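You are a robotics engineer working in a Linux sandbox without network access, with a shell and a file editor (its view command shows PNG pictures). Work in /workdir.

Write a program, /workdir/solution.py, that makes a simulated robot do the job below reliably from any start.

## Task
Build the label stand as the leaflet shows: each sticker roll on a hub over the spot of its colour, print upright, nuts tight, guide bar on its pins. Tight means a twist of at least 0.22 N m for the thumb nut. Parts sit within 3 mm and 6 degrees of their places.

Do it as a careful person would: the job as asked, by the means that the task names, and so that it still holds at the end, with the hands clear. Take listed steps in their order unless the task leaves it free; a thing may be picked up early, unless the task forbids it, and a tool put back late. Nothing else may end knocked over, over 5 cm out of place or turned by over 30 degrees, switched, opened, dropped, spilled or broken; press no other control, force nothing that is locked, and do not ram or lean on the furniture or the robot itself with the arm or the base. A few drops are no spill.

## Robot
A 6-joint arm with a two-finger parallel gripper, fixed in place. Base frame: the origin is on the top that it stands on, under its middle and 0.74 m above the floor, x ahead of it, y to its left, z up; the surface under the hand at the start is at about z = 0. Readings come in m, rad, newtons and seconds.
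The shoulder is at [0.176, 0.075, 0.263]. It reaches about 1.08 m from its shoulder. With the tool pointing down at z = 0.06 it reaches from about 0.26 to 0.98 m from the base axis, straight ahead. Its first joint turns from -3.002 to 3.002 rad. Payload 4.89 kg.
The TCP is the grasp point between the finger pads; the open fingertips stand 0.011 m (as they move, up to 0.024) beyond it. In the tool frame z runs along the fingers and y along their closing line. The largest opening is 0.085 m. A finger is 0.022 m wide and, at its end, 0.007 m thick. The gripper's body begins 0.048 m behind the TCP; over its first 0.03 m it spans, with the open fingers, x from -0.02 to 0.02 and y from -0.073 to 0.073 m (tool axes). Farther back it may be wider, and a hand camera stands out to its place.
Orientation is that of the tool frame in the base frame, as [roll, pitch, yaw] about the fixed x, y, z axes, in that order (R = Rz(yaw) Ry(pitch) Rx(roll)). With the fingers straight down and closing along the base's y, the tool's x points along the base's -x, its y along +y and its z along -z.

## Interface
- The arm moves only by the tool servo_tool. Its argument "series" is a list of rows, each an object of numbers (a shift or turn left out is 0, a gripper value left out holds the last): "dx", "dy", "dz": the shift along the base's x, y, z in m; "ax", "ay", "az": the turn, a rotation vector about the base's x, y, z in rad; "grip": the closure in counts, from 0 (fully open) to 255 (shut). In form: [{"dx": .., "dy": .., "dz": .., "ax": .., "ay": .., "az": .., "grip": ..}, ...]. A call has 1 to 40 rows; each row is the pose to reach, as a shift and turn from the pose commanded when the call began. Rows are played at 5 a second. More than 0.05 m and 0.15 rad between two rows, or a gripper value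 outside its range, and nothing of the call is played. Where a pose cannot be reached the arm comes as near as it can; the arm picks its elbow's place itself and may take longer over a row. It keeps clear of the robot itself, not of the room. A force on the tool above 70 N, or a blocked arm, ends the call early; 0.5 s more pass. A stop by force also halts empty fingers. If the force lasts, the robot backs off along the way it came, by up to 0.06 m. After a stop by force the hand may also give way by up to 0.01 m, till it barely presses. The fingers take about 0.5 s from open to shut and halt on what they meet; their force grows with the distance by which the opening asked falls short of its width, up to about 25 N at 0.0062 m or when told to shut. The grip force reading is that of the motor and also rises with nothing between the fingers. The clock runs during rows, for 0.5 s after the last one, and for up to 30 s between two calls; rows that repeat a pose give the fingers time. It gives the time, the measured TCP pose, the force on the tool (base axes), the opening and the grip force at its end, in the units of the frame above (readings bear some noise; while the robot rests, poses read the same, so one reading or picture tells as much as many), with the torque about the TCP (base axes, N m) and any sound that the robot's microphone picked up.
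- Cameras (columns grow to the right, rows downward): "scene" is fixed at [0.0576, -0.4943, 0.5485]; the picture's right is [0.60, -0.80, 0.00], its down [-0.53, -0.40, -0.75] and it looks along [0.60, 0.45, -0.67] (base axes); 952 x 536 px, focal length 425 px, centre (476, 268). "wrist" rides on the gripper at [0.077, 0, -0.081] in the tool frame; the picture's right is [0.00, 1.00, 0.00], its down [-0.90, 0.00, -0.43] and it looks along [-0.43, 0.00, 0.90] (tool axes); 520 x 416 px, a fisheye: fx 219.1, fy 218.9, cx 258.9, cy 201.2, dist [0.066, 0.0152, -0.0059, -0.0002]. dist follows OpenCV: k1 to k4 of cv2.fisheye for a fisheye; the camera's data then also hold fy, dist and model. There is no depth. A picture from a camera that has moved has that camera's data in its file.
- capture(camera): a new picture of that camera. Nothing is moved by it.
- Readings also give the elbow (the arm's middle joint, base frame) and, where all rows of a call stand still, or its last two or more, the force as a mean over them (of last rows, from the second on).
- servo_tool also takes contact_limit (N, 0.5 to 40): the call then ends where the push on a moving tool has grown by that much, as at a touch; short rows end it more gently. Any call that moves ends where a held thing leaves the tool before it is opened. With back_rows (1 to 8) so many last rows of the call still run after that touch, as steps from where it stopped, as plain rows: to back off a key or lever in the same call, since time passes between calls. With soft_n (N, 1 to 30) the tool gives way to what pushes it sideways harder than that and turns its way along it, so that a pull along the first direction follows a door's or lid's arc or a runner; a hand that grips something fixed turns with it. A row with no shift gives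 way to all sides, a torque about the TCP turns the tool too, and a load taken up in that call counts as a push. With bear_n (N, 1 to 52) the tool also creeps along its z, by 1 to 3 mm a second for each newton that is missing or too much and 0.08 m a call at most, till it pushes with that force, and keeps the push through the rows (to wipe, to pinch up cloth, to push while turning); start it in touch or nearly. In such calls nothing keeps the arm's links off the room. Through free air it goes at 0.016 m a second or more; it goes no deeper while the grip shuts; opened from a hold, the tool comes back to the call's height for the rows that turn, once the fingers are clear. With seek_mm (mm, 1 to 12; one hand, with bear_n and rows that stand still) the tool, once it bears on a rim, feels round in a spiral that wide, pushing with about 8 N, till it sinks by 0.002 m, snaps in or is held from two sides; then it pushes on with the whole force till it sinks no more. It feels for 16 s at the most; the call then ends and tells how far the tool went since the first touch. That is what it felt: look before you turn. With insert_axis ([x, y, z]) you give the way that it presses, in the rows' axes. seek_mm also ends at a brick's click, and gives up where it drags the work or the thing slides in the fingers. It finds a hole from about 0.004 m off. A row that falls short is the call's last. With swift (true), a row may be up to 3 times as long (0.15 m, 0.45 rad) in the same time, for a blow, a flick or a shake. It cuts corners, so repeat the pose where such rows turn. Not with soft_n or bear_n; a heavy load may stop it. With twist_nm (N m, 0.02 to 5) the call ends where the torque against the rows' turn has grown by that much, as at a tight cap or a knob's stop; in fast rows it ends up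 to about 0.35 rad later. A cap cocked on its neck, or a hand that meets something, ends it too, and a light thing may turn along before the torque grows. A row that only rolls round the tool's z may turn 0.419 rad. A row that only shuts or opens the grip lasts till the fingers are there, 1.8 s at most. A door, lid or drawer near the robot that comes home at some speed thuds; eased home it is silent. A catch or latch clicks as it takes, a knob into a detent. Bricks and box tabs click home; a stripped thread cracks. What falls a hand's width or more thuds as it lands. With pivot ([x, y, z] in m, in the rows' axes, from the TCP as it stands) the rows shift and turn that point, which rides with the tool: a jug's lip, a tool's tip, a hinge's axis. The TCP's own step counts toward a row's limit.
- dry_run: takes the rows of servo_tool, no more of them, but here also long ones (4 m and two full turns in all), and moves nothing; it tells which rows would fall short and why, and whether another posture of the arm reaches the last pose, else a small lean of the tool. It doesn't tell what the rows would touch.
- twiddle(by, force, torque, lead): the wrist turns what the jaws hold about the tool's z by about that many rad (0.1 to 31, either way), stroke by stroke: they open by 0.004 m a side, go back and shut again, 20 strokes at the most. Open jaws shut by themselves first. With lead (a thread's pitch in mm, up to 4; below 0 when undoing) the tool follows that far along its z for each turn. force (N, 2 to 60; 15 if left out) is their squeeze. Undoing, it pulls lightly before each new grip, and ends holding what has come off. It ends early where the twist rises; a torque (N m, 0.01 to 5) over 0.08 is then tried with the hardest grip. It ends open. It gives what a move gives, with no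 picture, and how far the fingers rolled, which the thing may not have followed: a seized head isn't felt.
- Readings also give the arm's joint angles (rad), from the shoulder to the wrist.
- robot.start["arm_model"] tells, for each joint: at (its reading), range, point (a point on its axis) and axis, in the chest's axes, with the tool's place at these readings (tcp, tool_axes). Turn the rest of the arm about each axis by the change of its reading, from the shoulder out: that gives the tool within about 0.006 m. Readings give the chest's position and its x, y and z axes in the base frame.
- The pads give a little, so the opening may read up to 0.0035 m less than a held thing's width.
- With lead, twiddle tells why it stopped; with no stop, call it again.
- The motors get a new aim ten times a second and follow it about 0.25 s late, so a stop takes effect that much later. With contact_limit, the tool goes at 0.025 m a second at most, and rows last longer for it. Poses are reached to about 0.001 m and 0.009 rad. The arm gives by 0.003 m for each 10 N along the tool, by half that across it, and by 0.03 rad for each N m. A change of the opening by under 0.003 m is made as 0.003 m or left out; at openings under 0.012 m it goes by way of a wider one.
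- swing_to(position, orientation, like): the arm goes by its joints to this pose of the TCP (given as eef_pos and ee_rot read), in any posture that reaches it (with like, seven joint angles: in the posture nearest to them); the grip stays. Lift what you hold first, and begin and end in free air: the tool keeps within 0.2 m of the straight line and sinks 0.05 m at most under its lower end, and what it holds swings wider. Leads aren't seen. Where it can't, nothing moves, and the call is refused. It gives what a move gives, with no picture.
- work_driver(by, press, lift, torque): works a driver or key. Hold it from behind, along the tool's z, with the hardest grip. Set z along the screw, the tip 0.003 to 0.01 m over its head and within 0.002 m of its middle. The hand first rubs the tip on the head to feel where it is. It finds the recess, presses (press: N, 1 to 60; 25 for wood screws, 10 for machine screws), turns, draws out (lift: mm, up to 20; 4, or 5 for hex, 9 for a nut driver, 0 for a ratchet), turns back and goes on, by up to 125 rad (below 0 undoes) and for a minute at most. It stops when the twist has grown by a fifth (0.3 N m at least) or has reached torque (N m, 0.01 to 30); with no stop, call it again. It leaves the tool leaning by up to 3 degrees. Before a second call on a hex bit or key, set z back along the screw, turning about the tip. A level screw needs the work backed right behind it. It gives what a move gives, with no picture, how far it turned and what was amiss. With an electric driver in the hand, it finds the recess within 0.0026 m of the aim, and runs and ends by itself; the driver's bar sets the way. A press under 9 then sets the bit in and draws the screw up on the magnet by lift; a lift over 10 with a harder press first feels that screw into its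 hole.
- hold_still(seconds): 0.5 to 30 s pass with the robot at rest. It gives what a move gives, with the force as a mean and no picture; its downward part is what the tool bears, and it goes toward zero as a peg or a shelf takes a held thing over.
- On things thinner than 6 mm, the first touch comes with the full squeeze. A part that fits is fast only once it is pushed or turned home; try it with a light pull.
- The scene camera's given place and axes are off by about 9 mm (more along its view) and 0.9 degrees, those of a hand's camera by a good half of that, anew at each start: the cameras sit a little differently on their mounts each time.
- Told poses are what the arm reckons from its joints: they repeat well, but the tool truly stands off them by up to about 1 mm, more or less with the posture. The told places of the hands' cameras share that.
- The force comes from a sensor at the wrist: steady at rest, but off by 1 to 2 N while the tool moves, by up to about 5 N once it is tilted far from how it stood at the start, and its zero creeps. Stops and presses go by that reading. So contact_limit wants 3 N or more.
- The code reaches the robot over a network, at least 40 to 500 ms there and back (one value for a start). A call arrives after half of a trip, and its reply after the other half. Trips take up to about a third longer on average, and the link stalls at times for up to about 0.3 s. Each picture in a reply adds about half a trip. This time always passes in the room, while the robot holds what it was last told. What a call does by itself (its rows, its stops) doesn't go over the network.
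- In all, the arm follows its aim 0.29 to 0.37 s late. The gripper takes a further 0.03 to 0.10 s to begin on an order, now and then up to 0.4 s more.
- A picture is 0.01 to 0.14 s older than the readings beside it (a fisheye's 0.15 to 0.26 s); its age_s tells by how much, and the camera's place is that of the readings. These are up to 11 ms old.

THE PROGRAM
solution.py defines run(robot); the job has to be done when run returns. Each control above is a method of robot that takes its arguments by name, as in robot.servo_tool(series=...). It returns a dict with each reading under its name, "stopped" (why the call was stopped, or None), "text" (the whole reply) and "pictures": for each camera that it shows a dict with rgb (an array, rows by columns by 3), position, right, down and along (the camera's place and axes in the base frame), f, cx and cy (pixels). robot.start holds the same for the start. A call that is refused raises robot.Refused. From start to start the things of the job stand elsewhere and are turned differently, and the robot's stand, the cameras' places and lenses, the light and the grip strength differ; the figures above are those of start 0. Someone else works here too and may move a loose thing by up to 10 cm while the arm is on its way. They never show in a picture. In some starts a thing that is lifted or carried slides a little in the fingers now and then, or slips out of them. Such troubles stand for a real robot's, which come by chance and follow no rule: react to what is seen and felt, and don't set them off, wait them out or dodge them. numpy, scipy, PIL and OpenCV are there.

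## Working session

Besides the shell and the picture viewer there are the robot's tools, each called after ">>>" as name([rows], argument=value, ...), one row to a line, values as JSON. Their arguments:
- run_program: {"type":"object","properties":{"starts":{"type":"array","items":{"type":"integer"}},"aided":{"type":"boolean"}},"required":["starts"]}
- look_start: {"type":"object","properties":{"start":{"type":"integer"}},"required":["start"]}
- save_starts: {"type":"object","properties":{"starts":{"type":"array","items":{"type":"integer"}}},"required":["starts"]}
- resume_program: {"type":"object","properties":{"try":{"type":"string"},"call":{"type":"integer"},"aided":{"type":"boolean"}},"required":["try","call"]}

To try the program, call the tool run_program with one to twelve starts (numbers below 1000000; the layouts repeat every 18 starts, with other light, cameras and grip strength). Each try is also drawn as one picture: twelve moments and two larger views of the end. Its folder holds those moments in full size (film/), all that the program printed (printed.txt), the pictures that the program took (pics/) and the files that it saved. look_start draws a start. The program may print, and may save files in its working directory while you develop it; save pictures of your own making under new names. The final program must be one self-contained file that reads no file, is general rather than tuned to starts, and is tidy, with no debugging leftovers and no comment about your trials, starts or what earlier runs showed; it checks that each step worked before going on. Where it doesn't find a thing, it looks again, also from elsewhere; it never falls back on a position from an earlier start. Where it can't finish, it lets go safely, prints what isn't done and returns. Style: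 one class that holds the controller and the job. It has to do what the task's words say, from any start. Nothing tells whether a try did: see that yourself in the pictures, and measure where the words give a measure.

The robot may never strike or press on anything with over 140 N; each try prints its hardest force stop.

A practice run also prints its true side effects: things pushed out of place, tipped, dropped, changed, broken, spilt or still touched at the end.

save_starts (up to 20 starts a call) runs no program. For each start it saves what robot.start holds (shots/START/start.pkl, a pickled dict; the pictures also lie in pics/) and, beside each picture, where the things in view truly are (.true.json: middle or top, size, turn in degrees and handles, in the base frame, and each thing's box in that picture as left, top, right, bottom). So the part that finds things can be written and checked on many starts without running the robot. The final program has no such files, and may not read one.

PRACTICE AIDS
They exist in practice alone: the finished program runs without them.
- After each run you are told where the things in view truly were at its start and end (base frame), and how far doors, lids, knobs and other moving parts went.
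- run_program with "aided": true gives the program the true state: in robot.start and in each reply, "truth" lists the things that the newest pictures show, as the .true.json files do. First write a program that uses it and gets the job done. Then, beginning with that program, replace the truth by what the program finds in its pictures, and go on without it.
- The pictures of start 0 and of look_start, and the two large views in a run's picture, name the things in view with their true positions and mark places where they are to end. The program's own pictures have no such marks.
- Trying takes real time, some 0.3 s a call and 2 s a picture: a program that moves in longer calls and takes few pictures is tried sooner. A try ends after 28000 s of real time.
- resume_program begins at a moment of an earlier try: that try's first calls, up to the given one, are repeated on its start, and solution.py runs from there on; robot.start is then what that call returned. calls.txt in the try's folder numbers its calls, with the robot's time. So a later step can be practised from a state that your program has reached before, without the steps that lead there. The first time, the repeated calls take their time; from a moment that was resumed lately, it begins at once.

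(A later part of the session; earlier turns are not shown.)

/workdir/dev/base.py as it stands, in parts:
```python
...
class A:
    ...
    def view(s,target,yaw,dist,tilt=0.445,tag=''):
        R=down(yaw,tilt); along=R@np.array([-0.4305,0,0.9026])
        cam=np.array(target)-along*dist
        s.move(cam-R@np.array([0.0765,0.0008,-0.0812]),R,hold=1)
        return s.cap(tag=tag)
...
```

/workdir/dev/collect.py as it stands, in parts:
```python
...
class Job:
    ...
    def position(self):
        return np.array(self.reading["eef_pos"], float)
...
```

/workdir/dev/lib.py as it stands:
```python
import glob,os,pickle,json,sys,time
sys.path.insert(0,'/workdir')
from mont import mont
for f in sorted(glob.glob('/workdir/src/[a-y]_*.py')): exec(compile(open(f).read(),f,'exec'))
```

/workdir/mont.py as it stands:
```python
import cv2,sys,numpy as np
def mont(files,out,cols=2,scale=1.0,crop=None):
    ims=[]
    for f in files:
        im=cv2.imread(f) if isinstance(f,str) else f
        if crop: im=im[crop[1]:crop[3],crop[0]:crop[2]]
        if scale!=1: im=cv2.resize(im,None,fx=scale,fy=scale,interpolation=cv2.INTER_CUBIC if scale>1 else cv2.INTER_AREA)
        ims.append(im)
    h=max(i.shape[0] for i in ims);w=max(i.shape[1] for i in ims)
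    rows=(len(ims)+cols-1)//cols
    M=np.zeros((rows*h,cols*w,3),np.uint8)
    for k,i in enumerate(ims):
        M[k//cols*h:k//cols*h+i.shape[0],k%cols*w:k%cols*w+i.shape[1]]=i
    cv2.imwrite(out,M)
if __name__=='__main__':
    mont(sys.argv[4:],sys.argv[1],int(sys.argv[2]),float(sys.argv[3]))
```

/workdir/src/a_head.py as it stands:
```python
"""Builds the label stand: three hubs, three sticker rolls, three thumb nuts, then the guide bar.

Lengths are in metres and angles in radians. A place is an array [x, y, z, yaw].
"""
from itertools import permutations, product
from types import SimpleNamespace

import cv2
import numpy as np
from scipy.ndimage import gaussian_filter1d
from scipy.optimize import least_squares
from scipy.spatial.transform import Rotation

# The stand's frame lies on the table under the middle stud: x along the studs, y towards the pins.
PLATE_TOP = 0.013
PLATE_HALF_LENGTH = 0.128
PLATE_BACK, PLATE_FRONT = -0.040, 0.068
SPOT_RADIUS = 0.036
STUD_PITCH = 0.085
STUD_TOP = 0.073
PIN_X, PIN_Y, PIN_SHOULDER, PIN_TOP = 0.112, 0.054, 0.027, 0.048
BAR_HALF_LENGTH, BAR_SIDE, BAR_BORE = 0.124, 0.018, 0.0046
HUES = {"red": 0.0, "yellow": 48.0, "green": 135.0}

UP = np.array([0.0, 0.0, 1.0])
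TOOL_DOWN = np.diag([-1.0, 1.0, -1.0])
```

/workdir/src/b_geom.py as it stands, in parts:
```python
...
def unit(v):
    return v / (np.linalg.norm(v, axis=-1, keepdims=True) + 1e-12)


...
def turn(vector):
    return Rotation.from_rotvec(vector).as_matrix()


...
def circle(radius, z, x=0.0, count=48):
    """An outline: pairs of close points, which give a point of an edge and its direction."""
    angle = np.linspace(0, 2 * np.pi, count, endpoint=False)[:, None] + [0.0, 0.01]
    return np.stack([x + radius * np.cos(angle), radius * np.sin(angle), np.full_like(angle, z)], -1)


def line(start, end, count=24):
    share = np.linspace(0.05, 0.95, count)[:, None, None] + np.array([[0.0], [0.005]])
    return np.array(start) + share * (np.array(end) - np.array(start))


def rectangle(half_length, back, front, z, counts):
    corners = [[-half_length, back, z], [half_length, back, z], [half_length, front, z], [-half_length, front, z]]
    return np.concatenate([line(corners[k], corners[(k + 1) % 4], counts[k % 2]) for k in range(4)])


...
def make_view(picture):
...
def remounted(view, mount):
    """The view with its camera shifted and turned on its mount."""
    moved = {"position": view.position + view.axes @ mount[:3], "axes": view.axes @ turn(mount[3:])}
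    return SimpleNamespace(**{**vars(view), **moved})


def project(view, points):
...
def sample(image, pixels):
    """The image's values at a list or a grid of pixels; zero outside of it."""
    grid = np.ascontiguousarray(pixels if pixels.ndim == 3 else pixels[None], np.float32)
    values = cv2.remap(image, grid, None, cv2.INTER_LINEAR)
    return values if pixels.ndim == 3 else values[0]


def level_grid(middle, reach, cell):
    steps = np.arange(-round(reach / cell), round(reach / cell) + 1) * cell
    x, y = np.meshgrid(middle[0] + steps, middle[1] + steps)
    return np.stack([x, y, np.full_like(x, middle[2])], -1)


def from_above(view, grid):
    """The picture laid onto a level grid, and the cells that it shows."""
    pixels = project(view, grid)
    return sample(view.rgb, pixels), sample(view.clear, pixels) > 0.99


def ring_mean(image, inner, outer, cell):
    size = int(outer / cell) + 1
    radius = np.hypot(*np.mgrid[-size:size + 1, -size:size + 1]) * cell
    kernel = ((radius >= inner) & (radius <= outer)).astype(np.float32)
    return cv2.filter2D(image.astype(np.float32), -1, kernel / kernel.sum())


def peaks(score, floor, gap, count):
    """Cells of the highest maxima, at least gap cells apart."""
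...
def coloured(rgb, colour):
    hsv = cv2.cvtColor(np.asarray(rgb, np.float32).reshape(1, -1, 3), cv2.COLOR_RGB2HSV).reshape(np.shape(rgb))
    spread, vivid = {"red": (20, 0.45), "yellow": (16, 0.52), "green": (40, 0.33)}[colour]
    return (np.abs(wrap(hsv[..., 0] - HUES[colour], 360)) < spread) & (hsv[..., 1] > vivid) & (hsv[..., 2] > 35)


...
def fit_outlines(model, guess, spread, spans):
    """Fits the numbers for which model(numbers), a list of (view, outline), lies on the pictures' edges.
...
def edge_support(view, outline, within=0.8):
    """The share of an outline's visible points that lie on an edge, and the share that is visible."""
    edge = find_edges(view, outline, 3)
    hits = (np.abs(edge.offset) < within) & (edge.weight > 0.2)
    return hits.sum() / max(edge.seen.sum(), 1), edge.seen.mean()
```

>>> run_program(starts=[19,2,21,4,24,10,11,12,13,33,16,35], aided=true)

```text
start 19: the program ran to its end; ended at 87 s after 56 calls; force stops 0; side effects: none; picture: runs/007_start19/film.png
truly, at the start (base frame, m): roll hub middle [0.975, -0.231, 0.023], turned -9.0 degrees; sticker roll middle [0.381, -0.226, 0.02], turned 162.0 degrees; roll hub middle [0.872, -0.308, 0.023], turned 147.0 degrees; sticker roll middle [0.397, -0.312, 0.02], turned -2.0 degrees; roll hub middle [0.67, -0.087, 0.023], turned -170.0 degrees; sticker roll middle [0.585, -0.059, 0.02], turned 19.0 degrees; guide bar middle [0.63, -0.321, 0.009], turned 1.0 degrees; thumb nut middle [0.869, -0.196, 0.009], turned 73.0 degrees; thumb nut middle [0.832, -0.123, 0.009], turned -17.0 degrees; thumb nut middle [0.501, -0.001, 0.009], turned 105.0 degrees
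truly, at the end (base frame, m): roll hub middle [0.975, -0.231, 0.023], turned -9.0 degrees; sticker roll middle [0.381, -0.226, 0.02], turned 162.0 degrees; roll hub middle [0.872, -0.308, 0.023], turned 147.0 degrees; sticker roll middle [0.397, -0.312, 0.02], turned -2.0 degrees; guide bar middle [0.63, -0.321, 0.009], turned 1.0 degrees; thumb nut middle [0.869, -0.196, 0.009], turned 73.0 degrees; thumb nut middle [0.832, -0.123, 0.009], turned -17.0 degrees; thumb nut middle [0.501, -0.001, 0.009], turned 105.0 degrees; battery pack middle [0.285, -0.325, 0.011], turned 176.0 degrees; handheld scanner middle [0.295, -0.185, 0.011], turned -179.0 degrees; battery pack middle [0.2, -0.325, 0.011], turned 179.0 degrees; handheld scanner middle [0.21, -0.185, 0.011], turned -178.0 degrees; label stand base middle [0.63, -0.22, 0.037], turned -180.0 degrees; leaflet middle [0.646, -0.498, 0.133], turned 176.0 degrees
6 [ 6.3012e+02 -2.1956e+02 -2.7000e-01] 0.26 [-1.9 -5.3 -3.2 -1.2  9.6 -8.9] 0.89

start 2: the program ran to its end; ended at 88 s after 56 calls; force stops 0; side effects: none; picture: runs/007_start2/film.png
truly, at the start (base frame, m): roll hub middle [0.961, -0.183, 0.023], turned -17.0 degrees; sticker roll middle [0.633, -0.163, 0.02], turned 178.0 degrees; roll hub middle [0.92, -0.42, 0.023], turned -21.0 degrees; sticker roll middle [0.432, -0.29, 0.02], turned 88.0 degrees; roll hub middle [0.83, -0.185, 0.023], turned 157.0 degrees; sticker roll middle [0.505, -0.136, 0.02], turned -7.0 degrees; guide bar middle [0.734, -0.363, 0.009], turned -2.0 degrees; thumb nut middle [0.518, -0.01, 0.009], turned 58.0 degrees; thumb nut middle [0.662, -0.038, 0.009], turned -32.0 degrees; thumb nut middle [0.748, -0.177, 0.009], turned -105.0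 degrees; battery pack middle [0.285, -0.375, 0.011], turned 176.0 degrees; battery pack middle [0.2, -0.375, 0.011], turned 179.0 degrees; leaflet middle [0.602, -0.537, 0.133], turned 171.0 degrees; leaflet middle [-0.05, -0.564, 0.133], turned -180.0 degrees
truly, at the end (base frame, m): roll hub middle [0.961, -0.183, 0.023], turned -17.0 degrees; sticker roll middle [0.633, -0.163, 0.02], turned 178.0 degrees; roll hub middle [0.92, -0.42, 0.023], turned -21.0 degrees; sticker roll middle [0.432, -0.29, 0.02], turned 88.0 degrees; roll hub middle [0.83, -0.185, 0.023], turned 157.0 degrees; sticker roll middle [0.505, -0.136, 0.02], turned -7.0 degrees; guide bar middle [0.734, -0.363, 0.009], turned -2.0 degrees; thumb nut middle [0.518, -0.01, 0.009], turned 58.0 degrees; thumb nut middle [0.662, -0.038, 0.009], turned -32.0 degrees; thumb nut middle [0.748, -0.177, 0.009], turned -105.0 degrees; handheld scanner middle [0.295, -0.235, 0.011], turned -179.0 degrees; battery pack middle [0.285, -0.375, 0.011], turned 176.0 degrees; label stand base middle [0.63, -0.27, 0.037], turned -180.0 degrees; handheld scanner middle [0.21, -0.235, 0.011], turned -178.0 degrees; battery pack middle [0.2, -0.375, 0.011], turned 179.0 degrees; leaflet middle [0.602, -0.537, 0.133], turned 171.0 degrees
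6 [ 6.2958e+02 -2.7083e+02  3.1000e-01] 0.2 [ 2.   4.5 -3.3 -6.5  5.5  2.2] 0.88

start 21: the program ran to its end; ended at 101 s after 57 calls; force stops 0; side effects: none; picture: runs/007_start21/film.png
truly, at the start (base frame, m): roll hub middle [0.76, -0.148, 0.023], turned 37.0 degrees; sticker roll middle [0.586, -0.077, 0.02], turned 15.0 degrees; roll hub middle [0.963, -0.347, 0.023], turned -25.0 degrees; sticker roll middle [0.376, -0.359, 0.02], turned 88.0 degrees; roll hub middle [0.793, -0.03, 0.023], turned -29.0 degrees; sticker roll middle [0.5, -0.12, 0.02], turned 11.0 degrees; guide bar middle [0.675, -0.395, 0.009], turned -18.0 degrees; thumb nut middle [0.888, -0.218, 0.009], turned 24.0 degrees; thumb nut middle [0.709, -0.041, 0.009], turned 91.0 degrees; thumb nut middle [0.403, -0.119, 0.009], turned 111.0 degrees
truly, at the end (base frame, m): roll hub middle [0.76, -0.148, 0.023], turned 37.0 degrees; sticker roll middle [0.586, -0.077, 0.02], turned 15.0 degrees; roll hub middle [0.963, -0.347, 0.023], turned -25.0 degrees; sticker roll middle [0.376, -0.359, 0.02], turned 88.0 degrees; roll hub middle [0.793, -0.03, 0.023], turned -29.0 degrees; sticker roll middle [0.5, -0.12, 0.02], turned 11.0 degrees; guide bar middle [0.675, -0.395, 0.009], turned -18.0 degrees; thumb nut middle [0.888, -0.218, 0.009], turned 24.0 degrees; thumb nut middle [0.709, -0.041, 0.009], turned 91.0 degrees; thumb nut middle [0.403, -0.119, 0.009], turned 111.0 degrees; battery pack middle [0.285, -0.375, 0.011], turned 176.0 degrees; handheld scanner middle [0.295, -0.235, 0.011], turned -179.0 degrees; battery pack middle [0.2, -0.375, 0.011], turned 179.0 degrees; handheld scanner middle [0.21, -0.235, 0.011], turned -178.0 degrees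; leaflet middle [0.583, -0.559, 0.133], turned -180.0 degrees; label stand base middle [0.63, -0.27, 0.037], turned -180.0 degrees
6 [ 6.2971e+02 -2.6999e+02 -5.0000e-02] 0.16 [-1.3 -0.5 -8.9 -3.2  2.8  4.8] 0.88

start 4: the program ran to its end; ended at 96 s after 57 calls; force stops 0; side effects: none; picture: runs/007_start4/film.png
truly, at the start (base frame, m): roll hub middle [0.872, -0.179, 0.023], turned 159.0 degrees; sticker roll middle [0.697, -0.121, 0.02], turned 129.0 degrees; roll hub middle [0.958, -0.087, 0.023], turned 85.0 degrees; sticker roll middle [0.442, -0.429, 0.02], turned 64.0 degrees; roll hub middle [0.984, -0.278, 0.023], turned -90.0 degrees; sticker roll middle [0.484, -0.182, 0.02], turned -178.0 degrees; guide bar middle [0.68, -0.376, 0.009], turned 170.0 degrees; thumb nut middle [0.837, -0.033, 0.009], turned 156.0 degrees; thumb nut middle [0.561, 0.034, 0.009], turned -20.0 degrees; thumb nut middle [0.608, -0.107, 0.009], turned -155.0 degrees; label stand base middle [0.68, -0.27, 0.037], turned -180.0 degrees
truly, at the end (base frame, m): sticker roll middle [0.442, -0.429, 0.02], turned 64.0 degrees; sticker roll middle [0.484, -0.182, 0.02], turned -178.0 degrees; guide bar middle [0.68, -0.376, 0.009], turned 170.0 degrees; battery pack middle [0.335, -0.375, 0.011], turned 176.0 degrees; battery pack middle [0.25, -0.375, 0.011], turned 179.0 degrees; handheld scanner middle [0.345, -0.235, 0.011], turned -179.0 degrees; handheld scanner middle [0.26, -0.235, 0.011], turned -178.0 degrees; leaflet middle [0.715, -0.558, 0.133], turned -178.0 degrees; label stand base middle [0.68, -0.27, 0.037], turned -180.0 degrees
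6 [ 6.8046e+02 -2.6929e+02  1.7000e-01] -0.37 [ 0.4 -0.3  5.9  1.4 -7.3  1.9] 0.88

start 24: the program ran to its end; ended at 95 s after 57 calls; force stops 0; side effects: none; picture: runs/007_start24/film.png
truly, at the start (base frame, m): roll hub middle [0.715, -0.209, 0.023], turned 122.0 degrees; sticker roll middle [0.481, -0.011, 0.02], turned 170.0 degrees; roll hub middle [0.723, -0.328, 0.023], turned 92.0 degrees; sticker roll middle [0.292, -0.287, 0.02], turned 48.0 degrees; roll hub middle [0.842, -0.28, 0.023], turned -87.0 degrees; sticker roll middle [0.353, -0.09, 0.02], turned 74.0 degrees; guide bar middle [0.55, -0.381, 0.009], turned 173.0 degrees; thumb nut middle [0.821, -0.094, 0.009], turned 32.0 degrees; thumb nut middle [0.336, -0.38, 0.009], turned -27.0 degrees; thumb nut middle [0.447, -0.153, 0.009], turned 29.0 degrees; label stand base middle [0.53, -0.27, 0.037], turned -180.0 degrees; handheld scanner middle [0.195, -0.235, 0.011], turned -179.0 degrees; battery pack middle [0.185, -0.375, 0.011], turned 176.0 degrees; leaflet middle [0.532, -0.536, 0.133], turned 175.0 degrees; handheld scanner middle [0.11, -0.235, 0.011], turned -178.0 degrees; battery pack middle [0.1, -0.375, 0.011], turned 179.0 degrees
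truly, at the end (base frame, m): roll hub middle [0.715, -0.209, 0.023], turned 122.0 degrees; sticker roll middle [0.481, -0.011, 0.02], turned 170.0 degrees; roll hub middle [0.723, -0.328, 0.023], turned 92.0 degrees; sticker roll middle [0.292, -0.287, 0.02], turned 48.0 degrees; roll hub middle [0.842, -0.28, 0.023], turned -87.0 degrees; sticker roll middle [0.353, -0.09, 0.02], turned 74.0 degrees; guide bar middle [0.55, -0.381, 0.009], turned 173.0 degrees; thumb nut middle [0.821, -0.094, 0.009], turned 32.0 degrees; thumb nut middle [0.336, -0.38, 0.009], turned -27.0 degrees; thumb nut middle [0.447, -0.153, 0.009], turned 29.0 degrees; handheld scanner middle [0.195, -0.235, 0.011], turned -179.0 degrees; battery pack middle [0.185, -0.375, 0.011], turned 176.0 degrees; handheld scanner middle [0.11, -0.235, 0.011], turned -178.0 degrees; battery pack middle [0.1, -0.375, 0.011], turned 179.0 degrees; label stand base middle [0.53, -0.27, 0.037], turned -180.0 degrees; leaflet middle [0.532, -0.536, 0.133], turned 175.0 degrees
6 [ 5.2966e+02 -2.6849e+02 -6.0000e-02] -0.51 [  3.5  -3.9   4.8 -13.2   6.7   5.1] 0.87

start 10: the program ran to its end; ended at 100 s after 56 calls; force stops 0; side effects: none; picture: runs/007_start10/film.png
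truly, at the start (base frame, m): roll hub middle [0.606, 0.008, 0.023], turned 153.0 degrees; sticker roll middle [0.389, -0.163, 0.02], turned 5.0 degrees; roll hub middle [0.816, -0.09, 0.023], turned 77.0 degrees; sticker roll middle [0.322, -0.371, 0.02], turned 85.0 degrees; roll hub middle [0.764, -0.272, 0.023], turned -142.0 degrees; sticker roll middle [0.338, -0.063, 0.02], turned -150.0 degrees; guide bar middle [0.834, -0.289, 0.009], turned 91.0 degrees; thumb nut middle [0.65, -0.119, 0.009], turned 159.0 degrees; thumb nut middle [0.464, -0.097, 0.009], turned -139.0 degrees; thumb nut middle [0.597, -0.338, 0.009], turned 74.0 degrees; label stand base middle [0.58, -0.22, 0.037], turned -180.0 degrees; handheld scanner middle [0.245, -0.185, 0.011], turned -179.0 degrees; battery pack middle [0.235, -0.325, 0.011], turned 176.0 degrees; leaflet middle [0.58, -0.514, 0.133], turned -180.0 degrees; handheld scanner middle [0.16, -0.185, 0.011], turned -178.0 degrees; battery pack middle [0.15, -0.325, 0.011], turned 179.0 degrees
truly, at the end (base frame, m): roll hub middle [0.606, 0.008, 0.023], turned 153.0 degrees; sticker roll middle [0.389, -0.163, 0.02], turned 5.0 degrees; roll hub middle [0.816, -0.09, 0.023], turned 77.0 degrees; sticker roll middle [0.322, -0.371, 0.02], turned 85.0 degrees; roll hub middle [0.764, -0.272, 0.023], turned -142.0 degrees; sticker roll middle [0.338, -0.063, 0.02], turned -150.0 degrees; guide bar middle [0.834, -0.289, 0.009], turned 91.0 degrees; thumb nut middle [0.65, -0.119, 0.009], turned 159.0 degrees; thumb nut middle [0.464, -0.097, 0.009], turned -139.0 degrees; thumb nut middle [0.597, -0.338, 0.009], turned 74.0 degrees; battery pack middle [0.235, -0.325, 0.011], turned 176.0 degrees; battery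 pack middle [0.15, -0.325, 0.011], turned 179.0 degrees; handheld scanner middle [0.245, -0.185, 0.011], turned -179.0 degrees; handheld scanner middle [0.16, -0.185, 0.011], turned -178.0 degrees; leaflet middle [0.58, -0.514, 0.133], turned -180.0 degrees; label stand base middle [0.58, -0.22, 0.037], turned -180.0 degrees
6 [ 579.49 -219.95    0.61] 0.03 [ 0.4 -2.6 -3.8 -7.4 -2.3 -2.9] 0.88

start 11: the program ran to its end; ended at 105 s after 57 calls; force stops 0; side effects: none; picture: runs/007_start11/film.png
truly, at the start (base frame, m): roll hub middle [0.492, -0.692, 0.023], turned -105.0 degrees; sticker roll middle [0.468, -0.472, 0.02], turned -102.0 degrees; roll hub middle [0.357, -0.887, 0.023], turned 133.0 degrees; sticker roll middle [0.08, -0.565, 0.02], turned -172.0 degrees; roll hub middle [0.535, -0.601, 0.023], turned 29.0 degrees; sticker roll middle [0.17, -0.453, 0.02], turned -50.0 degrees; guide bar middle [0.228, -0.745, 0.009], turned -36.0 degrees; thumb nut middle [0.435, -0.869, 0.009], turned 138.0 degrees; thumb nut middle [0.271, -0.363, 0.009], turned 7.0 degrees; thumb nut middle [0.182, -0.346, 0.009], turned 156.0 degrees; battery pack middle [-0.028, -0.431, 0.011], turned 131.0 degrees; handheld scanner middle [0.078, -0.339, 0.011], turned 136.0 degrees; label stand base middle [0.29, -0.601, 0.037], turned 135.0 degrees; battery pack middle [-0.088, -0.371, 0.011], turned 134.0 degrees; handheld scanner middle [0.018, -0.279, 0.011], turned 137.0 degrees; leaflet middle [0.068, -0.8, 0.133], turned 134.0 degrees
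truly, at the end (base frame, m): roll hub middle [0.492, -0.692, 0.023], turned -105.0 degrees; sticker roll middle [0.468, -0.472, 0.02], turned -102.0 degrees; roll hub middle [0.357, -0.887, 0.023], turned 133.0 degrees; sticker roll middle [0.08, -0.565, 0.02], turned -172.0 degrees; roll hub middle [0.535, -0.601, 0.023], turned 29.0 degrees; sticker roll middle [0.17, -0.453, 0.02], turned -50.0 degrees; guide bar middle [0.228, -0.745, 0.009], turned -36.0 degrees; thumb nut middle [0.435, -0.869, 0.009], turned 138.0 degrees; thumb nut middle [0.271, -0.363, 0.009], turned 7.0 degrees; thumb nut middle [0.182, -0.346, 0.009], turned 156.0 degrees; battery pack middle [-0.028, -0.431, 0.011], turned 131.0 degrees; leaflet middle [0.068, -0.8, 0.133], turned 134.0 degrees; label stand base middle [0.29, -0.601, 0.037], turned 135.0 degrees; handheld scanner middle [0.078, -0.339, 0.011], turned 136.0 degrees; battery pack middle [-0.088, -0.371, 0.011], turned 134.0 degrees; handheld scanner middle [0.018, -0.279, 0.011], turned 137.0 degrees
6 [ 2.9087e+02 -6.0023e+02 -1.2000e-01] -45.04 [ 2.1 -6.4 -3.1 -2.8  9.8 -9.4] 0.89

start 12: the program ran to its end; ended at 112 s after 58 calls; force stops 0; side effects: none; picture: runs/007_start12/film.png
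truly, at the start (base frame, m): roll hub middle [0.836, -0.101, 0.023], turned -92.0 degrees; sticker roll middle [0.717, -0.075, 0.02], turned 72.0 degrees; roll hub middle [0.925, -0.129, 0.023], turned -55.0 degrees; sticker roll middle [0.527, -0.382, 0.02], turned -89.0 degrees; roll hub middle [1.031, -0.214, 0.023], turned -84.0 degrees; sticker roll middle [0.625, -0.383, 0.02], turned 117.0 degrees; guide bar middle [0.82, -0.395, 0.009], turned 176.0 degrees; thumb nut middle [0.707, -0.148, 0.009], turned -94.0 degrees; thumb nut middle [0.541, -0.304, 0.009], turned 28.0 degrees; thumb nut middle [0.515, -0.118, 0.009], turned 163.0 degrees; handheld scanner middle [0.445, -0.235, 0.011], turned -179.0 degrees; handheld scanner middle [0.36, -0.235, 0.011], turned -178.0 degrees; battery pack middle [0.435, -0.375, 0.011], turned 176.0 degrees; battery pack middle [0.35, -0.375, 0.011], turned 179.0 degrees
truly, at the end (base frame, m): roll hub middle [0.836, -0.101, 0.023], turned -92.0 degrees; sticker roll middle [0.717, -0.075, 0.02], turned 72.0 degrees; roll hub middle [0.925, -0.129, 0.023], turned -55.0 degrees; sticker roll middle [0.527, -0.382, 0.02], turned -89.0 degrees; roll hub middle [1.031, -0.214, 0.023], turned -84.0 degrees; sticker roll middle [0.625, -0.383, 0.02], turned 117.0 degrees; guide bar middle [0.82, -0.395, 0.009], turned 176.0 degrees; thumb nut middle [0.541, -0.304, 0.009], turned 28.0 degrees; thumb nut middle [0.515, -0.118, 0.009], turned 163.0 degrees; battery pack middle [0.435, -0.375, 0.011], turned 176.0 degrees; handheld scanner middle [0.445, -0.235, 0.011], turned -179.0 degrees; battery pack middle [0.35, -0.375, 0.011], turned 179.0 degrees; handheld scanner middle [0.36, -0.235, 0.011], turned -178.0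 degrees; leaflet middle [0.739, -0.556, 0.133], turned 178.0 degrees; label stand base middle [0.78, -0.27, 0.037], turned -180.0 degrees
6 [ 7.7985e+02 -2.7056e+02  6.8000e-01] -0.04 [ 1.8 -0.1  0.7  9.4  6.4 -2.1] 0.86

start 13: the program ran to its end; ended at 93 s after 57 calls; force stops 0; side effects: none; picture: runs/007_start13/film.png
truly, at the start (base frame, m): roll hub middle [0.885, -0.309, 0.023], turned 18.0 degrees; sticker roll middle [0.714, -0.143, 0.02], turned -118.0 degrees; roll hub middle [0.812, -0.074, 0.023], turned -5.0 degrees; sticker roll middle [0.422, -0.193, 0.02], turned 88.0 degrees; roll hub middle [0.999, -0.207, 0.023], turned -36.0 degrees; sticker roll middle [0.493, -0.476, 0.02], turned -159.0 degrees; guide bar middle [0.644, -0.381, 0.009], turned -10.0 degrees; thumb nut middle [0.584, -0.125, 0.009], turned -172.0 degrees; thumb nut middle [0.824, -0.385, 0.009], turned 101.0 degrees; thumb nut middle [0.863, -0.186, 0.009], turned -16.0 degrees; handheld scanner middle [0.345, -0.235, 0.011], turned -179.0 degrees; label stand base middle [0.68, -0.27, 0.037], turned -180.0 degrees; handheld scanner middle [0.26, -0.235, 0.011], turned -178.0 degrees; battery pack middle [0.335, -0.375, 0.011], turned 176.0 degrees
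truly, at the end (base frame, m): roll hub middle [0.885, -0.309, 0.023], turned 18.0 degrees; sticker roll middle [0.714, -0.143, 0.02], turned -118.0 degrees; roll hub middle [0.812, -0.074, 0.023], turned -5.0 degrees; sticker roll middle [0.422, -0.193, 0.02], turned 88.0 degrees; roll hub middle [0.999, -0.207, 0.023], turned -36.0 degrees; sticker roll middle [0.493, -0.476, 0.02], turned -159.0 degrees; guide bar middle [0.644, -0.381, 0.009], turned -10.0 degrees; thumb nut middle [0.584, -0.125, 0.009], turned -172.0 degrees; thumb nut middle [0.824, -0.385, 0.009], turned 101.0 degrees; thumb nut middle [0.863, -0.186, 0.009], turned -16.0 degrees; handheld scanner middle [0.345, -0.235, 0.011], turned -179.0 degrees; handheld scanner middle [0.26, -0.235, 0.011], turned -178.0 degrees; battery pack middle [0.335, -0.375, 0.011], turned 176.0 degrees; battery pack middle [0.25, -0.375, 0.011], turned 179.0 degrees; label stand base middle [0.68, -0.27, 0.037], turned -180.0 degrees; scanner dock middle [0.0, -0.23, 0.025], turned -180.0 degrees
6 [ 6.7967e+02 -2.7039e+02  3.0000e-02] 0.04 [-1.7  0.7 -1.6  4.8 -1.4 -7.1] 0.87

start 33: the program ran to its end; ended at 90 s after 56 calls; force stops 0; side effects: none; picture: runs/007_start33/film.png
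truly, at the start (base frame, m): roll hub middle [0.875, -0.245, 0.023], turned 71.0 degrees; sticker roll middle [0.57, -0.119, 0.02], turned -15.0 degrees; roll hub middle [0.77, -0.115, 0.023], turned -54.0 degrees; sticker roll middle [0.488, -0.382, 0.02], turned -45.0 degrees; roll hub middle [0.978, -0.313, 0.023], turned 83.0 degrees; sticker roll middle [0.473, -0.113, 0.02], turned -21.0 degrees; guide bar middle [0.672, -0.399, 0.009], turned 166.0 degrees; thumb nut middle [0.997, -0.206, 0.009], turned 80.0 degrees; thumb nut middle [0.65, -0.15, 0.009], turned -47.0 degrees; thumb nut middle [0.494, -0.272, 0.009], turned 49.0 degrees; label stand base middle [0.68, -0.27, 0.037], turned 180.0 degrees; handheld scanner middle [0.345, -0.235, 0.011], turned -179.0 degrees; leaflet middle [0.672, -0.565, 0.133], turned -178.0 degrees
truly, at the end (base frame, m): roll hub middle [0.875, -0.245, 0.023], turned 71.0 degrees; sticker roll middle [0.57, -0.119, 0.02], turned -15.0 degrees; sticker roll middle [0.488, -0.382, 0.02], turned -45.0 degrees; roll hub middle [0.978, -0.313, 0.023], turned 83.0 degrees; sticker roll middle [0.473, -0.113, 0.02], turned -21.0 degrees; guide bar middle [0.672, -0.399, 0.009], turned 166.0 degrees; thumb nut middle [0.997, -0.206, 0.009], turned 80.0 degrees; thumb nut middle [0.65, -0.15, 0.009], turned -47.0 degrees; thumb nut middle [0.494, -0.272, 0.009], turned 49.0 degrees; battery pack middle [0.335, -0.375, 0.011], turned 176.0 degrees; handheld scanner middle [0.345, -0.235, 0.011], turned -179.0 degrees; label stand base middle [0.68, -0.27, 0.037], turned 180.0 degrees; leaflet middle [0.672, -0.565, 0.133], turned -178.0 degrees; battery pack middle [0.25, -0.375, 0.011], turned 179.0 degrees; handheld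 scanner middle [0.26, -0.235, 0.011], turned -178.0 degrees
6 [ 6.7942e+02 -2.7020e+02 -2.1000e-01] 0.01 [-2.4 -5.1 -4.8 -5.8  2.  -3.6] 0.87

start 16: the program ran to its end; ended at 102 s after 58 calls; force stops 0; side effects: none; picture: runs/007_start16/film.png
truly, at the start (base frame, m): roll hub middle [0.777, -0.101, 0.023], turned -174.0 degrees; sticker roll middle [0.454, -0.316, 0.02], turned -100.0 degrees; roll hub middle [0.905, -0.153, 0.023], turned -47.0 degrees; sticker roll middle [0.362, -0.366, 0.02], turned -3.0 degrees; roll hub middle [0.859, -0.29, 0.023], turned 120.0 degrees; sticker roll middle [0.45, -0.098, 0.02], turned -100.0 degrees; guide bar middle [0.651, -0.307, 0.009], turned 178.0 degrees; thumb nut middle [0.658, -0.041, 0.009], turned 81.0 degrees; thumb nut middle [0.372, -0.136, 0.009], turned 65.0 degrees; thumb nut middle [0.699, -0.103, 0.009], turned 159.0 degrees; battery pack middle [0.285, -0.325, 0.011], turned 176.0 degrees; battery pack middle [0.2, -0.325, 0.011], turned 179.0 degrees; handheld scanner middle [0.295, -0.185, 0.011], turned -179.0 degrees; leaflet middle [0.65, -0.519, 0.133], turned -179.0 degrees; handheld scanner middle [0.21, -0.185, 0.011], turned -178.0 degrees; label stand base middle [0.63, -0.22, 0.037], turned -180.0 degrees
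truly, at the end (base frame, m): roll hub middle [0.777, -0.101, 0.023], turned -174.0 degrees; sticker roll middle [0.454, -0.316, 0.02], turned -100.0 degrees; roll hub middle [0.905, -0.153, 0.023], turned -47.0 degrees; sticker roll middle [0.362, -0.366, 0.02], turned -3.0 degrees; roll hub middle [0.859, -0.29, 0.023], turned 120.0 degrees; sticker roll middle [0.45, -0.098, 0.02], turned -100.0 degrees; guide bar middle [0.651, -0.307, 0.009], turned 178.0 degrees; thumb nut middle [0.658, -0.041, 0.009], turned 81.0 degrees; thumb nut middle [0.372, -0.136, 0.009], turned 65.0 degrees; thumb nut middle [0.699, -0.103, 0.009], turned 159.0 degrees; battery pack middle [0.285, -0.325, 0.011], turned 176.0 degrees; battery pack middle [0.2, -0.325, 0.011], turned 179.0 degrees; handheld scanner middle [0.295, -0.185, 0.011], turned -179.0 degrees; handheld scanner middle [0.21, -0.185, 0.011], turned -178.0 degrees; leaflet middle [0.65, -0.519, 0.133], turned -179.0 degrees; label stand base middle [0.63, -0.22, 0.037], turned -180.0 degrees
6 [ 6.3007e+02 -2.1996e+02  2.6000e-01] 0.39 [-5.5  5.1  8.2 -2.2  3.2 -9.2] 0.89

start 35: the program ran to its end; ended at 87 s after 56 calls; force stops 0; side effects: none; picture: runs/007_start35/film.png
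truly, at the start (base frame, m): roll hub middle [0.851, -0.172, 0.023], turned 74.0 degrees; sticker roll middle [0.377, -0.27, 0.02], turned 164.0 degrees; roll hub middle [0.743, 0.019, 0.023], turned -70.0 degrees; sticker roll middle [0.417, -0.166, 0.02], turned 28.0 degrees; roll hub middle [0.884, -0.299, 0.023], turned -50.0 degrees; sticker roll middle [0.549, -0.088, 0.02], turned 9.0 degrees; guide bar middle [0.561, -0.372, 0.009], turned 179.0 degrees; thumb nut middle [0.736, -0.323, 0.009], turned -50.0 degrees; thumb nut middle [0.698, -0.092, 0.009], turned 79.0 degrees; thumb nut middle [0.558, 0.019, 0.009], turned -180.0 degrees; label stand base middle [0.63, -0.22, 0.037], turned -180.0 degrees; handheld scanner middle [0.295, -0.185, 0.011], turned -179.0 degrees
truly, at the end (base frame, m): roll hub middle [0.851, -0.172, 0.023], turned 74.0 degrees; sticker roll middle [0.377, -0.27, 0.02], turned 164.0 degrees; roll hub middle [0.743, 0.019, 0.023], turned -70.0 degrees; sticker roll middle [0.417, -0.166, 0.02], turned 28.0 degrees; roll hub middle [0.884, -0.299, 0.023], turned -50.0 degrees; sticker roll middle [0.549, -0.088, 0.02], turned 9.0 degrees; guide bar middle [0.561, -0.372, 0.009], turned 179.0 degrees; thumb nut middle [0.736, -0.323, 0.009], turned -50.0 degrees; thumb nut middle [0.698, -0.092, 0.009], turned 79.0 degrees; thumb nut middle [0.558, 0.019, 0.009], turned -180.0 degrees; handheld scanner middle [0.295, -0.185, 0.011], turned -179.0 degrees; battery pack middle [0.285, -0.325, 0.011], turned 176.0 degrees; handheld scanner middle [0.21, -0.185, 0.011], turned -178.0 degrees; label stand base middle [0.63, -0.22, 0.037], turned -180.0 degrees; battery pack middle [0.2, -0.325, 0.011], turned 179.0 degrees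; leaflet middle [0.63, -0.514, 0.133], turned -180.0 degrees
6 [ 6.3048e+02 -2.1928e+02  4.9000e-01] 0.21 [-4.  -4.2 -0.2  4.8 12.7 -4.4] 0.89
```

```bash
cd /workdir; python3 - <<'E'
import pickle
from mont import mont
P=pickle.load(open('runs/006_start7/data.pkl','rb'))['pics']
mont([p['rgb'][...,::-1] for p in P[6:]],'view/a.png',4,0.9)
E
```

```text
(no output)
```

View /workdir/view/a.png

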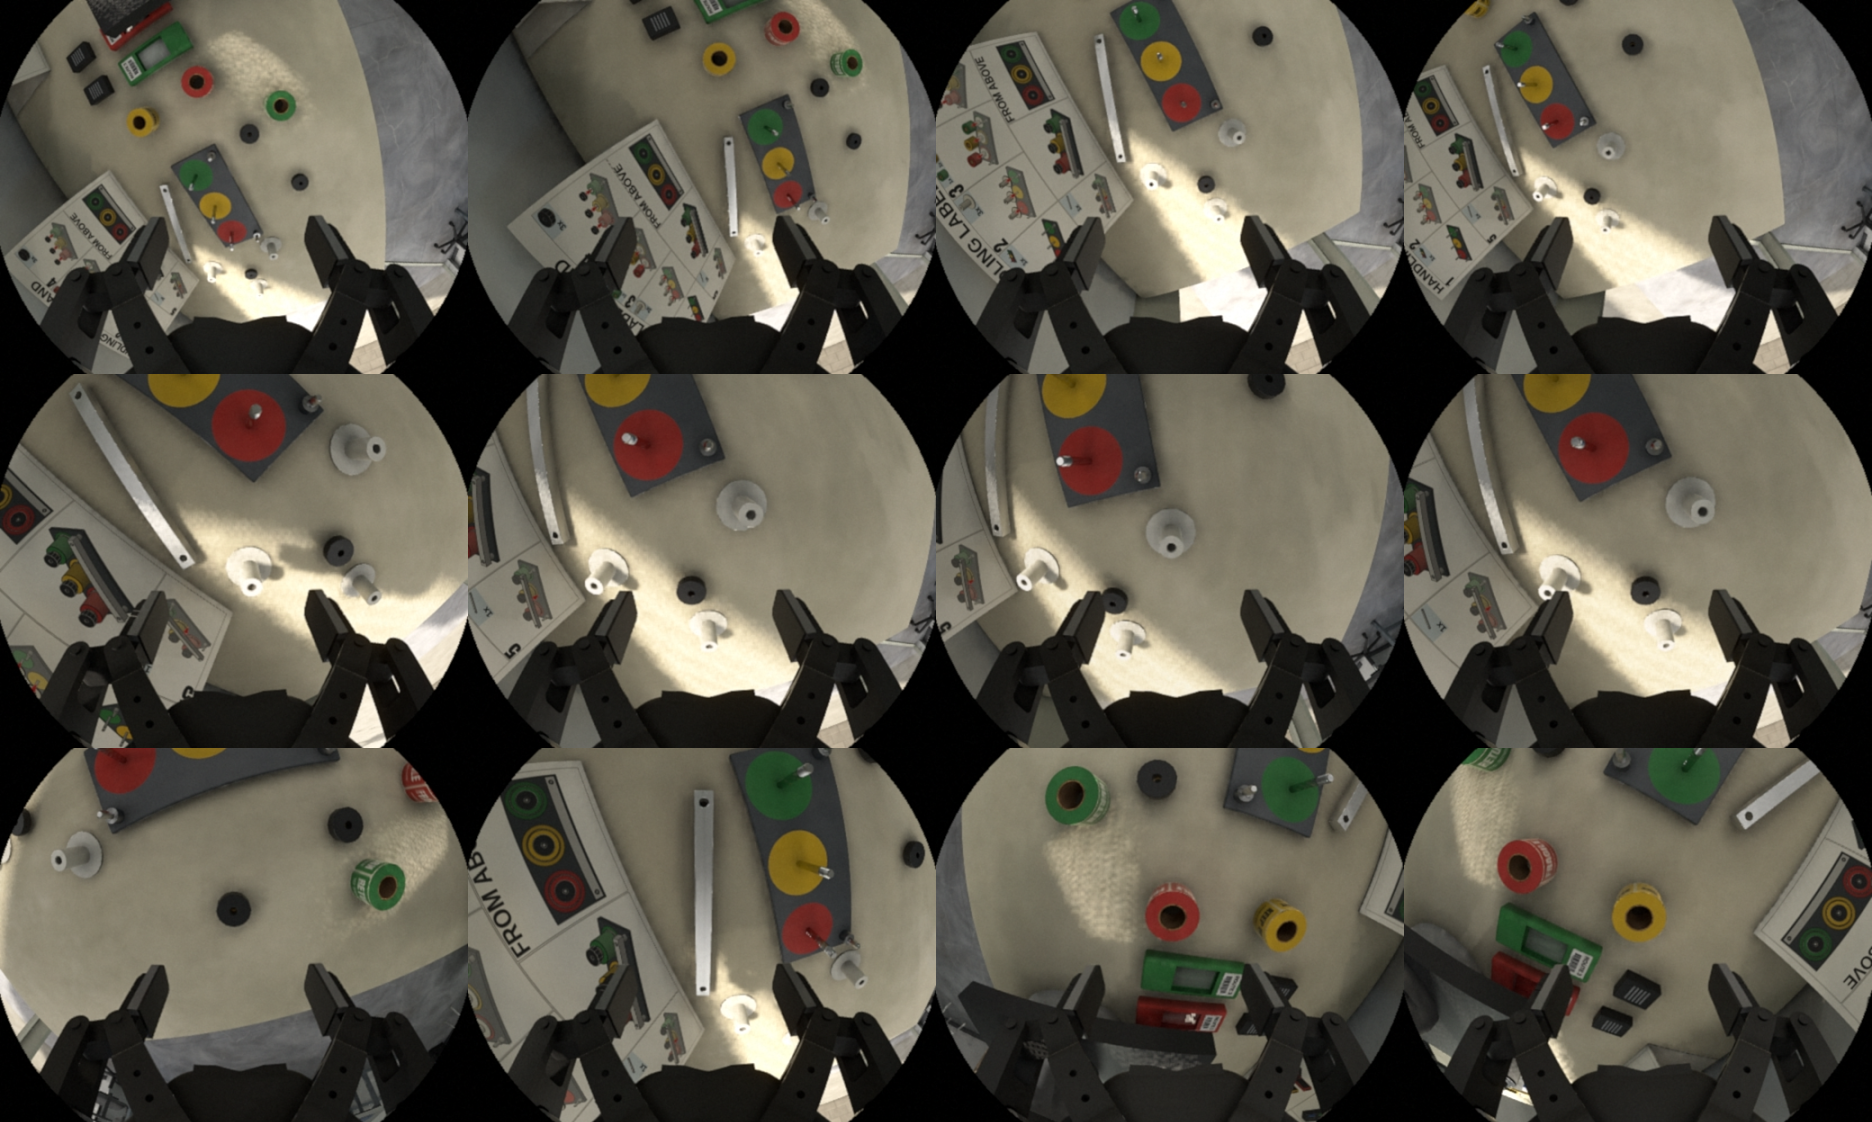

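```bash
cd /workdir; python3 - <<'E'
s=open('src/a_head.py').read()
s=s.replace('''BAR_HALF_LENGTH, BAR_SIDE, BAR_BORE = 0.124, 0.018, 0.0046
''','''BAR_HALF_LENGTH = 0.124
''')
s=s.replace('''UP = np.array''','''# A part's frame lies in the middle of its underside. Round parts are stacks of (radius, bottom, top).
HUB = SimpleNamespace(name="hub", stack=[(0.029, 0.0, 0.004), (0.0118, 0.004, 0.046)], bore=0.0047,
                      height=0.046, width=0.0236, radius=0.029)
ROLL = SimpleNamespace(name="roll", stack=[(0.027, 0.0, 0.040)], bore=0.0127,
                       height=0.040, width=0.054, radius=0.027)
NUT = SimpleNamespace(name="nut", stack=[(0.0189, 0.0, 0.018)], bore=0.0042,
                      height=0.018, width=0.038, radius=0.019)
BAR = SimpleNamespace(name="bar", stack=[], bore=0.0046,
                      height=0.018, width=0.018, radius=0.009)

UP = np.array''',1)
open('src/a_head.py','w').write(s)
E
cat > src/d_parts.py <<'E'
# ---------------------------------------------------------------- finding the parts

def new_part(kind, origin, axes=np.eye(3), colour=None):
    return SimpleNamespace(kind=kind, origin=np.array(origin, float), axes=axes, colour=colour, support=0.0)


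def hidden_by_stack(points, eye, stack):
    along = unit(eye - points)[:, None] * np.arange(0.001, 0.07, 0.001)[:, None] + points[:, None]
    radius = np.hypot(along[..., 0], along[..., 1])
    return np.any([((radius < r - 0.0002) & (along[..., 2] > low + 0.0002) & (along[..., 2] < high - 0.0002)).any(1)
                   for r, low, high in stack], axis=0)


def part_outline(part, view):
    """The part's edges that this view can see, in the part's own frame."""
    kind = part.kind
    if kind is BAR:
        return np.concatenate([rectangle(BAR_HALF_LENGTH, -kind.radius, kind.radius, kind.height, (36, 6))]
                              + [circle(kind.bore, kind.height, x, 20) for x in (-PIN_X, PIN_X)])
    eye = (view.position - part.origin) @ part.axes
    pieces = [circle(kind.bore, z, count=24) for z, faces in ((0.0, eye[2] < 0), (kind.height, eye[2] > kind.height))
              if faces]
    for radius, low, high in kind.stack:
        if high - low < 0.01:
            pieces.append(circle(radius, high if eye[2] > 0 else low))
            continue
        pieces += [circle(radius, z) for z in (low, high) if z in (0.0, kind.height)]
        distance = np.hypot(*eye[:2])
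        if distance > 2 * radius:
            for side in (-1, 1):
                angle = np.arctan2(eye[1], eye[0]) + side * np.arccos(radius / distance)
                x, y = radius * np.cos(angle), radius * np.sin(angle)
                pieces.append(line([x, y, low], [x, y, high], round(250 * (high - low))))
    outline = np.concatenate(pieces)
    return outline[~hidden_by_stack(outline[:, 0], eye, kind.stack)]


def fit_part(views, part, spread, spans, frame=np.eye(3)):
    """The part moved onto its edges; spread limits its shifts along the frame's axes and its turns about them."""
    outlines = [part_outline(part, view) for view in views]
    top = UP * part.kind.height

    def moved(numbers):
        axes = turn(frame @ numbers[3:]) @ part.axes
        return new_part(part.kind, part.origin + frame @ numbers[:3] + (part.axes - axes) @ top, axes, part.colour)

    def model(numbers):
        trial = moved(numbers)
        return [(view, outline @ trial.axes.T + trial.origin) for view, outline in zip(views, outlines)]

    numbers = fit_outlines(model, np.zeros(6), spread, spans)
    fitted = moved(numbers)
    fitted.support, fitted.seen = np.mean([edge_support(view, outline) for view, outline in model(numbers)], axis=0)
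    return fitted


def ring_colours(view, part, radius, z, x=0.0):
    return sample(view.rgb, project(view, circle(radius, z, x)[:, 0] @ part.axes.T + part.origin))


def dark_bores(view, middle, reach, z, cell=0.001):
    """Points at height z where a small dark hole lies in a face that is lighter all round."""
    grid = level_grid([middle[0], middle[1], z], reach, cell)
    rgb, shown = from_above(view, grid)
    grey = cv2.GaussianBlur(rgb.mean(2), (0, 0), 0.0012 / cell)
    radius = np.hypot(*np.mgrid[-9:10, -9:10]) * cell
    darkest_around = cv2.erode(grey, (np.abs(radius - 0.007) < 0.0005).astype(np.uint8))
    score = (darkest_around - grey) / (darkest_around + 20) * shown
    return [grid[at] for at in peaks(score, 0.1, 0.01 / cell, 40)]


def guess_parts(view, kind, middle, reach, floor):
    """Places where an upright part of this kind may stand on a level floor."""
    top = floor + kind.height
    if kind is HUB:
        return [new_part(HUB, point - UP * HUB.height) for point in dark_bores(view, middle, reach, top)]
    if kind is BAR:
        return [new_part(BAR, (a + b) / 2 - UP * BAR.height, turn(UP * np.arctan2(b[1] - a[1], b[0] - a[0])))
                for a, b in combinations(dark_bores(view, middle, reach + PIN_X, top), 2)
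                if abs(np.linalg.norm(a - b) - 2 * PIN_X) < 0.006]
    cell = 0.002
    grid = level_grid([middle[0], middle[1], top if kind is ROLL else (floor + top) / 2], reach, cell)
    rgb, shown = from_above(view, grid)
    if kind is NUT:
        grey = rgb.max(2)
        scores = {None: 1.1 - ring_mean(grey, 0.0, 0.018, cell) / (ring_mean(grey, 0.022, 0.028, cell) + 1)}
    else:
        masks = {colour: coloured(rgb, colour) for colour in HUES}
        grey = rgb.max(2)
        hole = np.clip(1.3 - ring_mean(grey, 0.0, 0.011, cell) / (ring_mean(grey, 0.015, 0.025, cell) + 1), 0, 1)
        scores = {colour: ring_mean(mask, 0.015, 0.026, cell) * hole for colour, mask in masks.items()}
    return [new_part(kind, [*grid[at][:2], floor], colour=colour)
            for colour, score in scores.items() for at in peaks(score * shown, 0.45, 0.03 / cell, 14)]


def looks_right(view, part):
    """Whether the part's faces have the shades of its kind."""
    kind = part.kind
    if kind is BAR:
        return all(np.median(ring_colours(view, part, 0.002, kind.height, x))
                   < 0.85 * np.median(ring_colours(view, part, 0.007, kind.height, x)) for x in (-PIN_X, PIN_X))
    if kind is ROLL:
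        face = ring_colours(view, part, 0.020, kind.height)
        return coloured(face, part.colour).mean() > 0.75
    around = np.median(ring_colours(view, part, kind.radius + 0.015, 0.0).max(1))
    if kind is NUT:
        face = np.concatenate([ring_colours(view, part, radius, kind.height) for radius in (0.008, 0.014)]).max(1)
        return np.percentile(face, 95) < 0.7 * around and np.ptp(np.percentile(face, [5, 95])) < 0.25 * around
    face = np.concatenate([ring_colours(view, part, 0.0085, kind.height), ring_colours(view, part, 0.022, 0.004)])
    return np.percentile(face.min(1), 10) > 0.5 * around and np.median(np.ptp(face, axis=1) / (face.max(1) + 1)) < 0.25


def find_parts(view, kind, middle, reach, floor):
    """The upright parts of a kind that the view shows around a point, the clearest first."""
    spread = [0.005, 0.005, 0.0, 0.0, 0.0, 0.03 if kind is BAR else 0.0]
    fitted = [fit_part([view], guess, spread, (4, 2, 1.5))
              for guess in guess_parts(view, kind, middle, reach, floor) if looks_right(view, guess)]
    return sorted((part for part in fitted if part.seen > 0.6 and part.support > MINSUP and looks_right(view, part)),
                  key=lambda part: -part.support)
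MINSUP=0.3


def unobstructed(views):
    """The wrist picture's pixels that the open hand doesn't cover: the hand is dark in every view."""
    greys = [cv2.GaussianBlur(view.rgb.max(2), (0, 0), 1.0) for view in views]
    hand = (np.max([grey / np.percentile(grey, 80) for grey in greys], axis=0) < 0.55).astype(np.uint8)
    hand = cv2.morphologyEx(hand, cv2.MORPH_CLOSE, np.ones((9, 9), np.uint8))
    return 1.0 - cv2.dilate(hand, np.ones((5, 5), np.uint8)).astype(np.float32)


E
sed -i 's/from itertools import permutations, product/from itertools import combinations, permutations, product/' src/a_head.py
cat >> dev/lib.py <<'E'
NAMES={'hub':'roll hub','roll':'sticker roll','nut':'thumb nut','bar':'guide bar'}
def load(d):
    D=pickle.load(open(d+'/data.pkl','rb'));V=[remounted(make_view(p),D['mount']) for p in D['pics']]
    clear=unobstructed(V[:10])
    T={}
    for v,p in zip(V,D['pics']):
        v.clear=clear;v.tag=p['tag']
        for t in p['truth'] or []: T[t['name'],tuple(t['centre'])]=t
    return D,V,list(T.values())
E
cat > dev/t4.py <<'E'
from lib import *
from collections import defaultdict
st=defaultdict(list);tm=defaultdict(list);bad=[]
for d in sorted(glob.glob('runs/00[67]_*')):
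    D,V,T=load(d)
    for i,v in enumerate(V):
        if i<6: continue
        for kind in (HUB,ROLL,NUT,BAR):
            if v.tag not in('survey',NAMES[kind.name]): continue
            key=(kind.name,'survey' if v.tag=='survey' else 'hover');reach=0.3 if v.tag=='survey' else 0.22
            t0=time.time();F=find_parts(v,kind,v.position,reach,0.0);tm[key].append(time.time()-t0)
            C=np.array([t['centre'] for t in T if t['name']==NAMES[kind.name]])
            hit=set()
            def crop(p,txt):
                u=project(v,p);im=cv2.resize(cv2.getRectSubPix(v.rgb[...,::-1].astype(np.uint8),(80,80),tuple(map(float,u))),(200,200));cv2.putText(im,txt,(2,12),0,.4,(0,255,255));bad.append(im)
            for f in F:
                e=np.linalg.norm(C[:,:2]-f.origin[:2],axis=1)
                if e.min()<0.006: st[key+('ok',)].append(f.support);st[key+('err',)].append(e.min()*1000);hit.add(e.argmin())
                else:
                    st[key+('false',)].append(f.support)
                    if f.support>0.5: crop(f.origin,f'F {kind.name} {d[14:]}/{i} {f.support:.2f}')
            for k,c in enumerate(C):
                if k not in hit and np.linalg.norm((c-v.position)[:2])<0.55*v.position[2] and sample(v.clear,project(v,c+circle(0.03,0)[:,0])).min()>.99:
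                    st[key+('miss',)].append(1);crop(c,f'M {kind.name} {d[14:]}/{i}')
for k in sorted(st): print(k,len(st[k]),np.percentile(st[k],[0,5,50,95,100]).round(2))
print({k:round(np.mean(v),2) for k,v in tm.items()})
if bad: mont(bad[:40],'view/a.png',8)
E
python3 dev/t4.py
```

```text
('bar', 'hover', 'err') 14 [0.03 0.11 0.78 1.47 1.87]
('bar', 'hover', 'false') 16 [0.31 0.31 0.35 0.4  0.41]
('bar', 'hover', 'ok') 14 [0.87 0.91 0.96 0.98 0.99]
('bar', 'survey', 'err') 51 [0.04 0.21 1.11 4.18 5.58]
('bar', 'survey', 'false') 121 [0.3  0.31 0.35 0.41 0.44]
('bar', 'survey', 'ok') 51 [0.73 0.76 0.86 0.94 0.95]
('hub', 'hover', 'err') 72 [0.07 0.18 0.88 2.59 4.44]
('hub', 'hover', 'false') 18 [0.3  0.31 0.33 0.36 0.38]
('hub', 'hover', 'ok') 72 [0.63 0.7  0.82 0.91 0.95]
('hub', 'survey', 'err') 71 [0.12 0.21 0.97 3.26 3.88]
('hub', 'survey', 'false') 54 [0.3  0.3  0.33 0.4  0.43]
('hub', 'survey', 'ok') 71 [0.33 0.39 0.51 0.63 0.86]
('nut', 'hover', 'err') 39 [0.05 0.14 0.91 1.84 2.57]
('nut', 'hover', 'ok') 39 [0.55 0.57 0.67 0.73 0.84]
('nut', 'survey', 'err') 118 [0.24 0.42 1.24 3.06 5.39]
('nut', 'survey', 'false') 11 [0.33 0.34 0.4  0.62 0.63]
('nut', 'survey', 'miss') 1 [1. 1. 1. 1. 1.]
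('nut', 'survey', 'ok') 118 [0.5  0.55 0.67 0.93 1.  ]
('roll', 'hover', 'err') 54 [0.07 0.24 0.94 2.36 2.97]
('roll', 'hover', 'false') 10 [0.3  0.3  0.32 0.39 0.4 ]
('roll', 'hover', 'ok') 54 [0.53 0.56 0.72 0.81 0.88]
('roll', 'survey', 'err') 141 [0.07 0.23 1.48 3.8  5.34]
('roll', 'survey', 'false') 21 [0.3  0.3  0.34 0.41 0.43]
('roll', 'survey', 'ok') 141 [0.54 0.58 0.72 0.91 1.  ]
{('hub', 'survey'): np.float64(0.25), ('roll', 'survey'): np.float64(0.14), ('nut', 'survey'): np.float64(0.07), ('bar', 'survey'): np.float64(0.4), ('hub', 'hover'): np.float64(0.13), ('nut', 'hover'): np.float64(0.04), ('bar', 'hover'): np.float64(0.16), ('roll', 'hover'): np.float64(0.13)}
```

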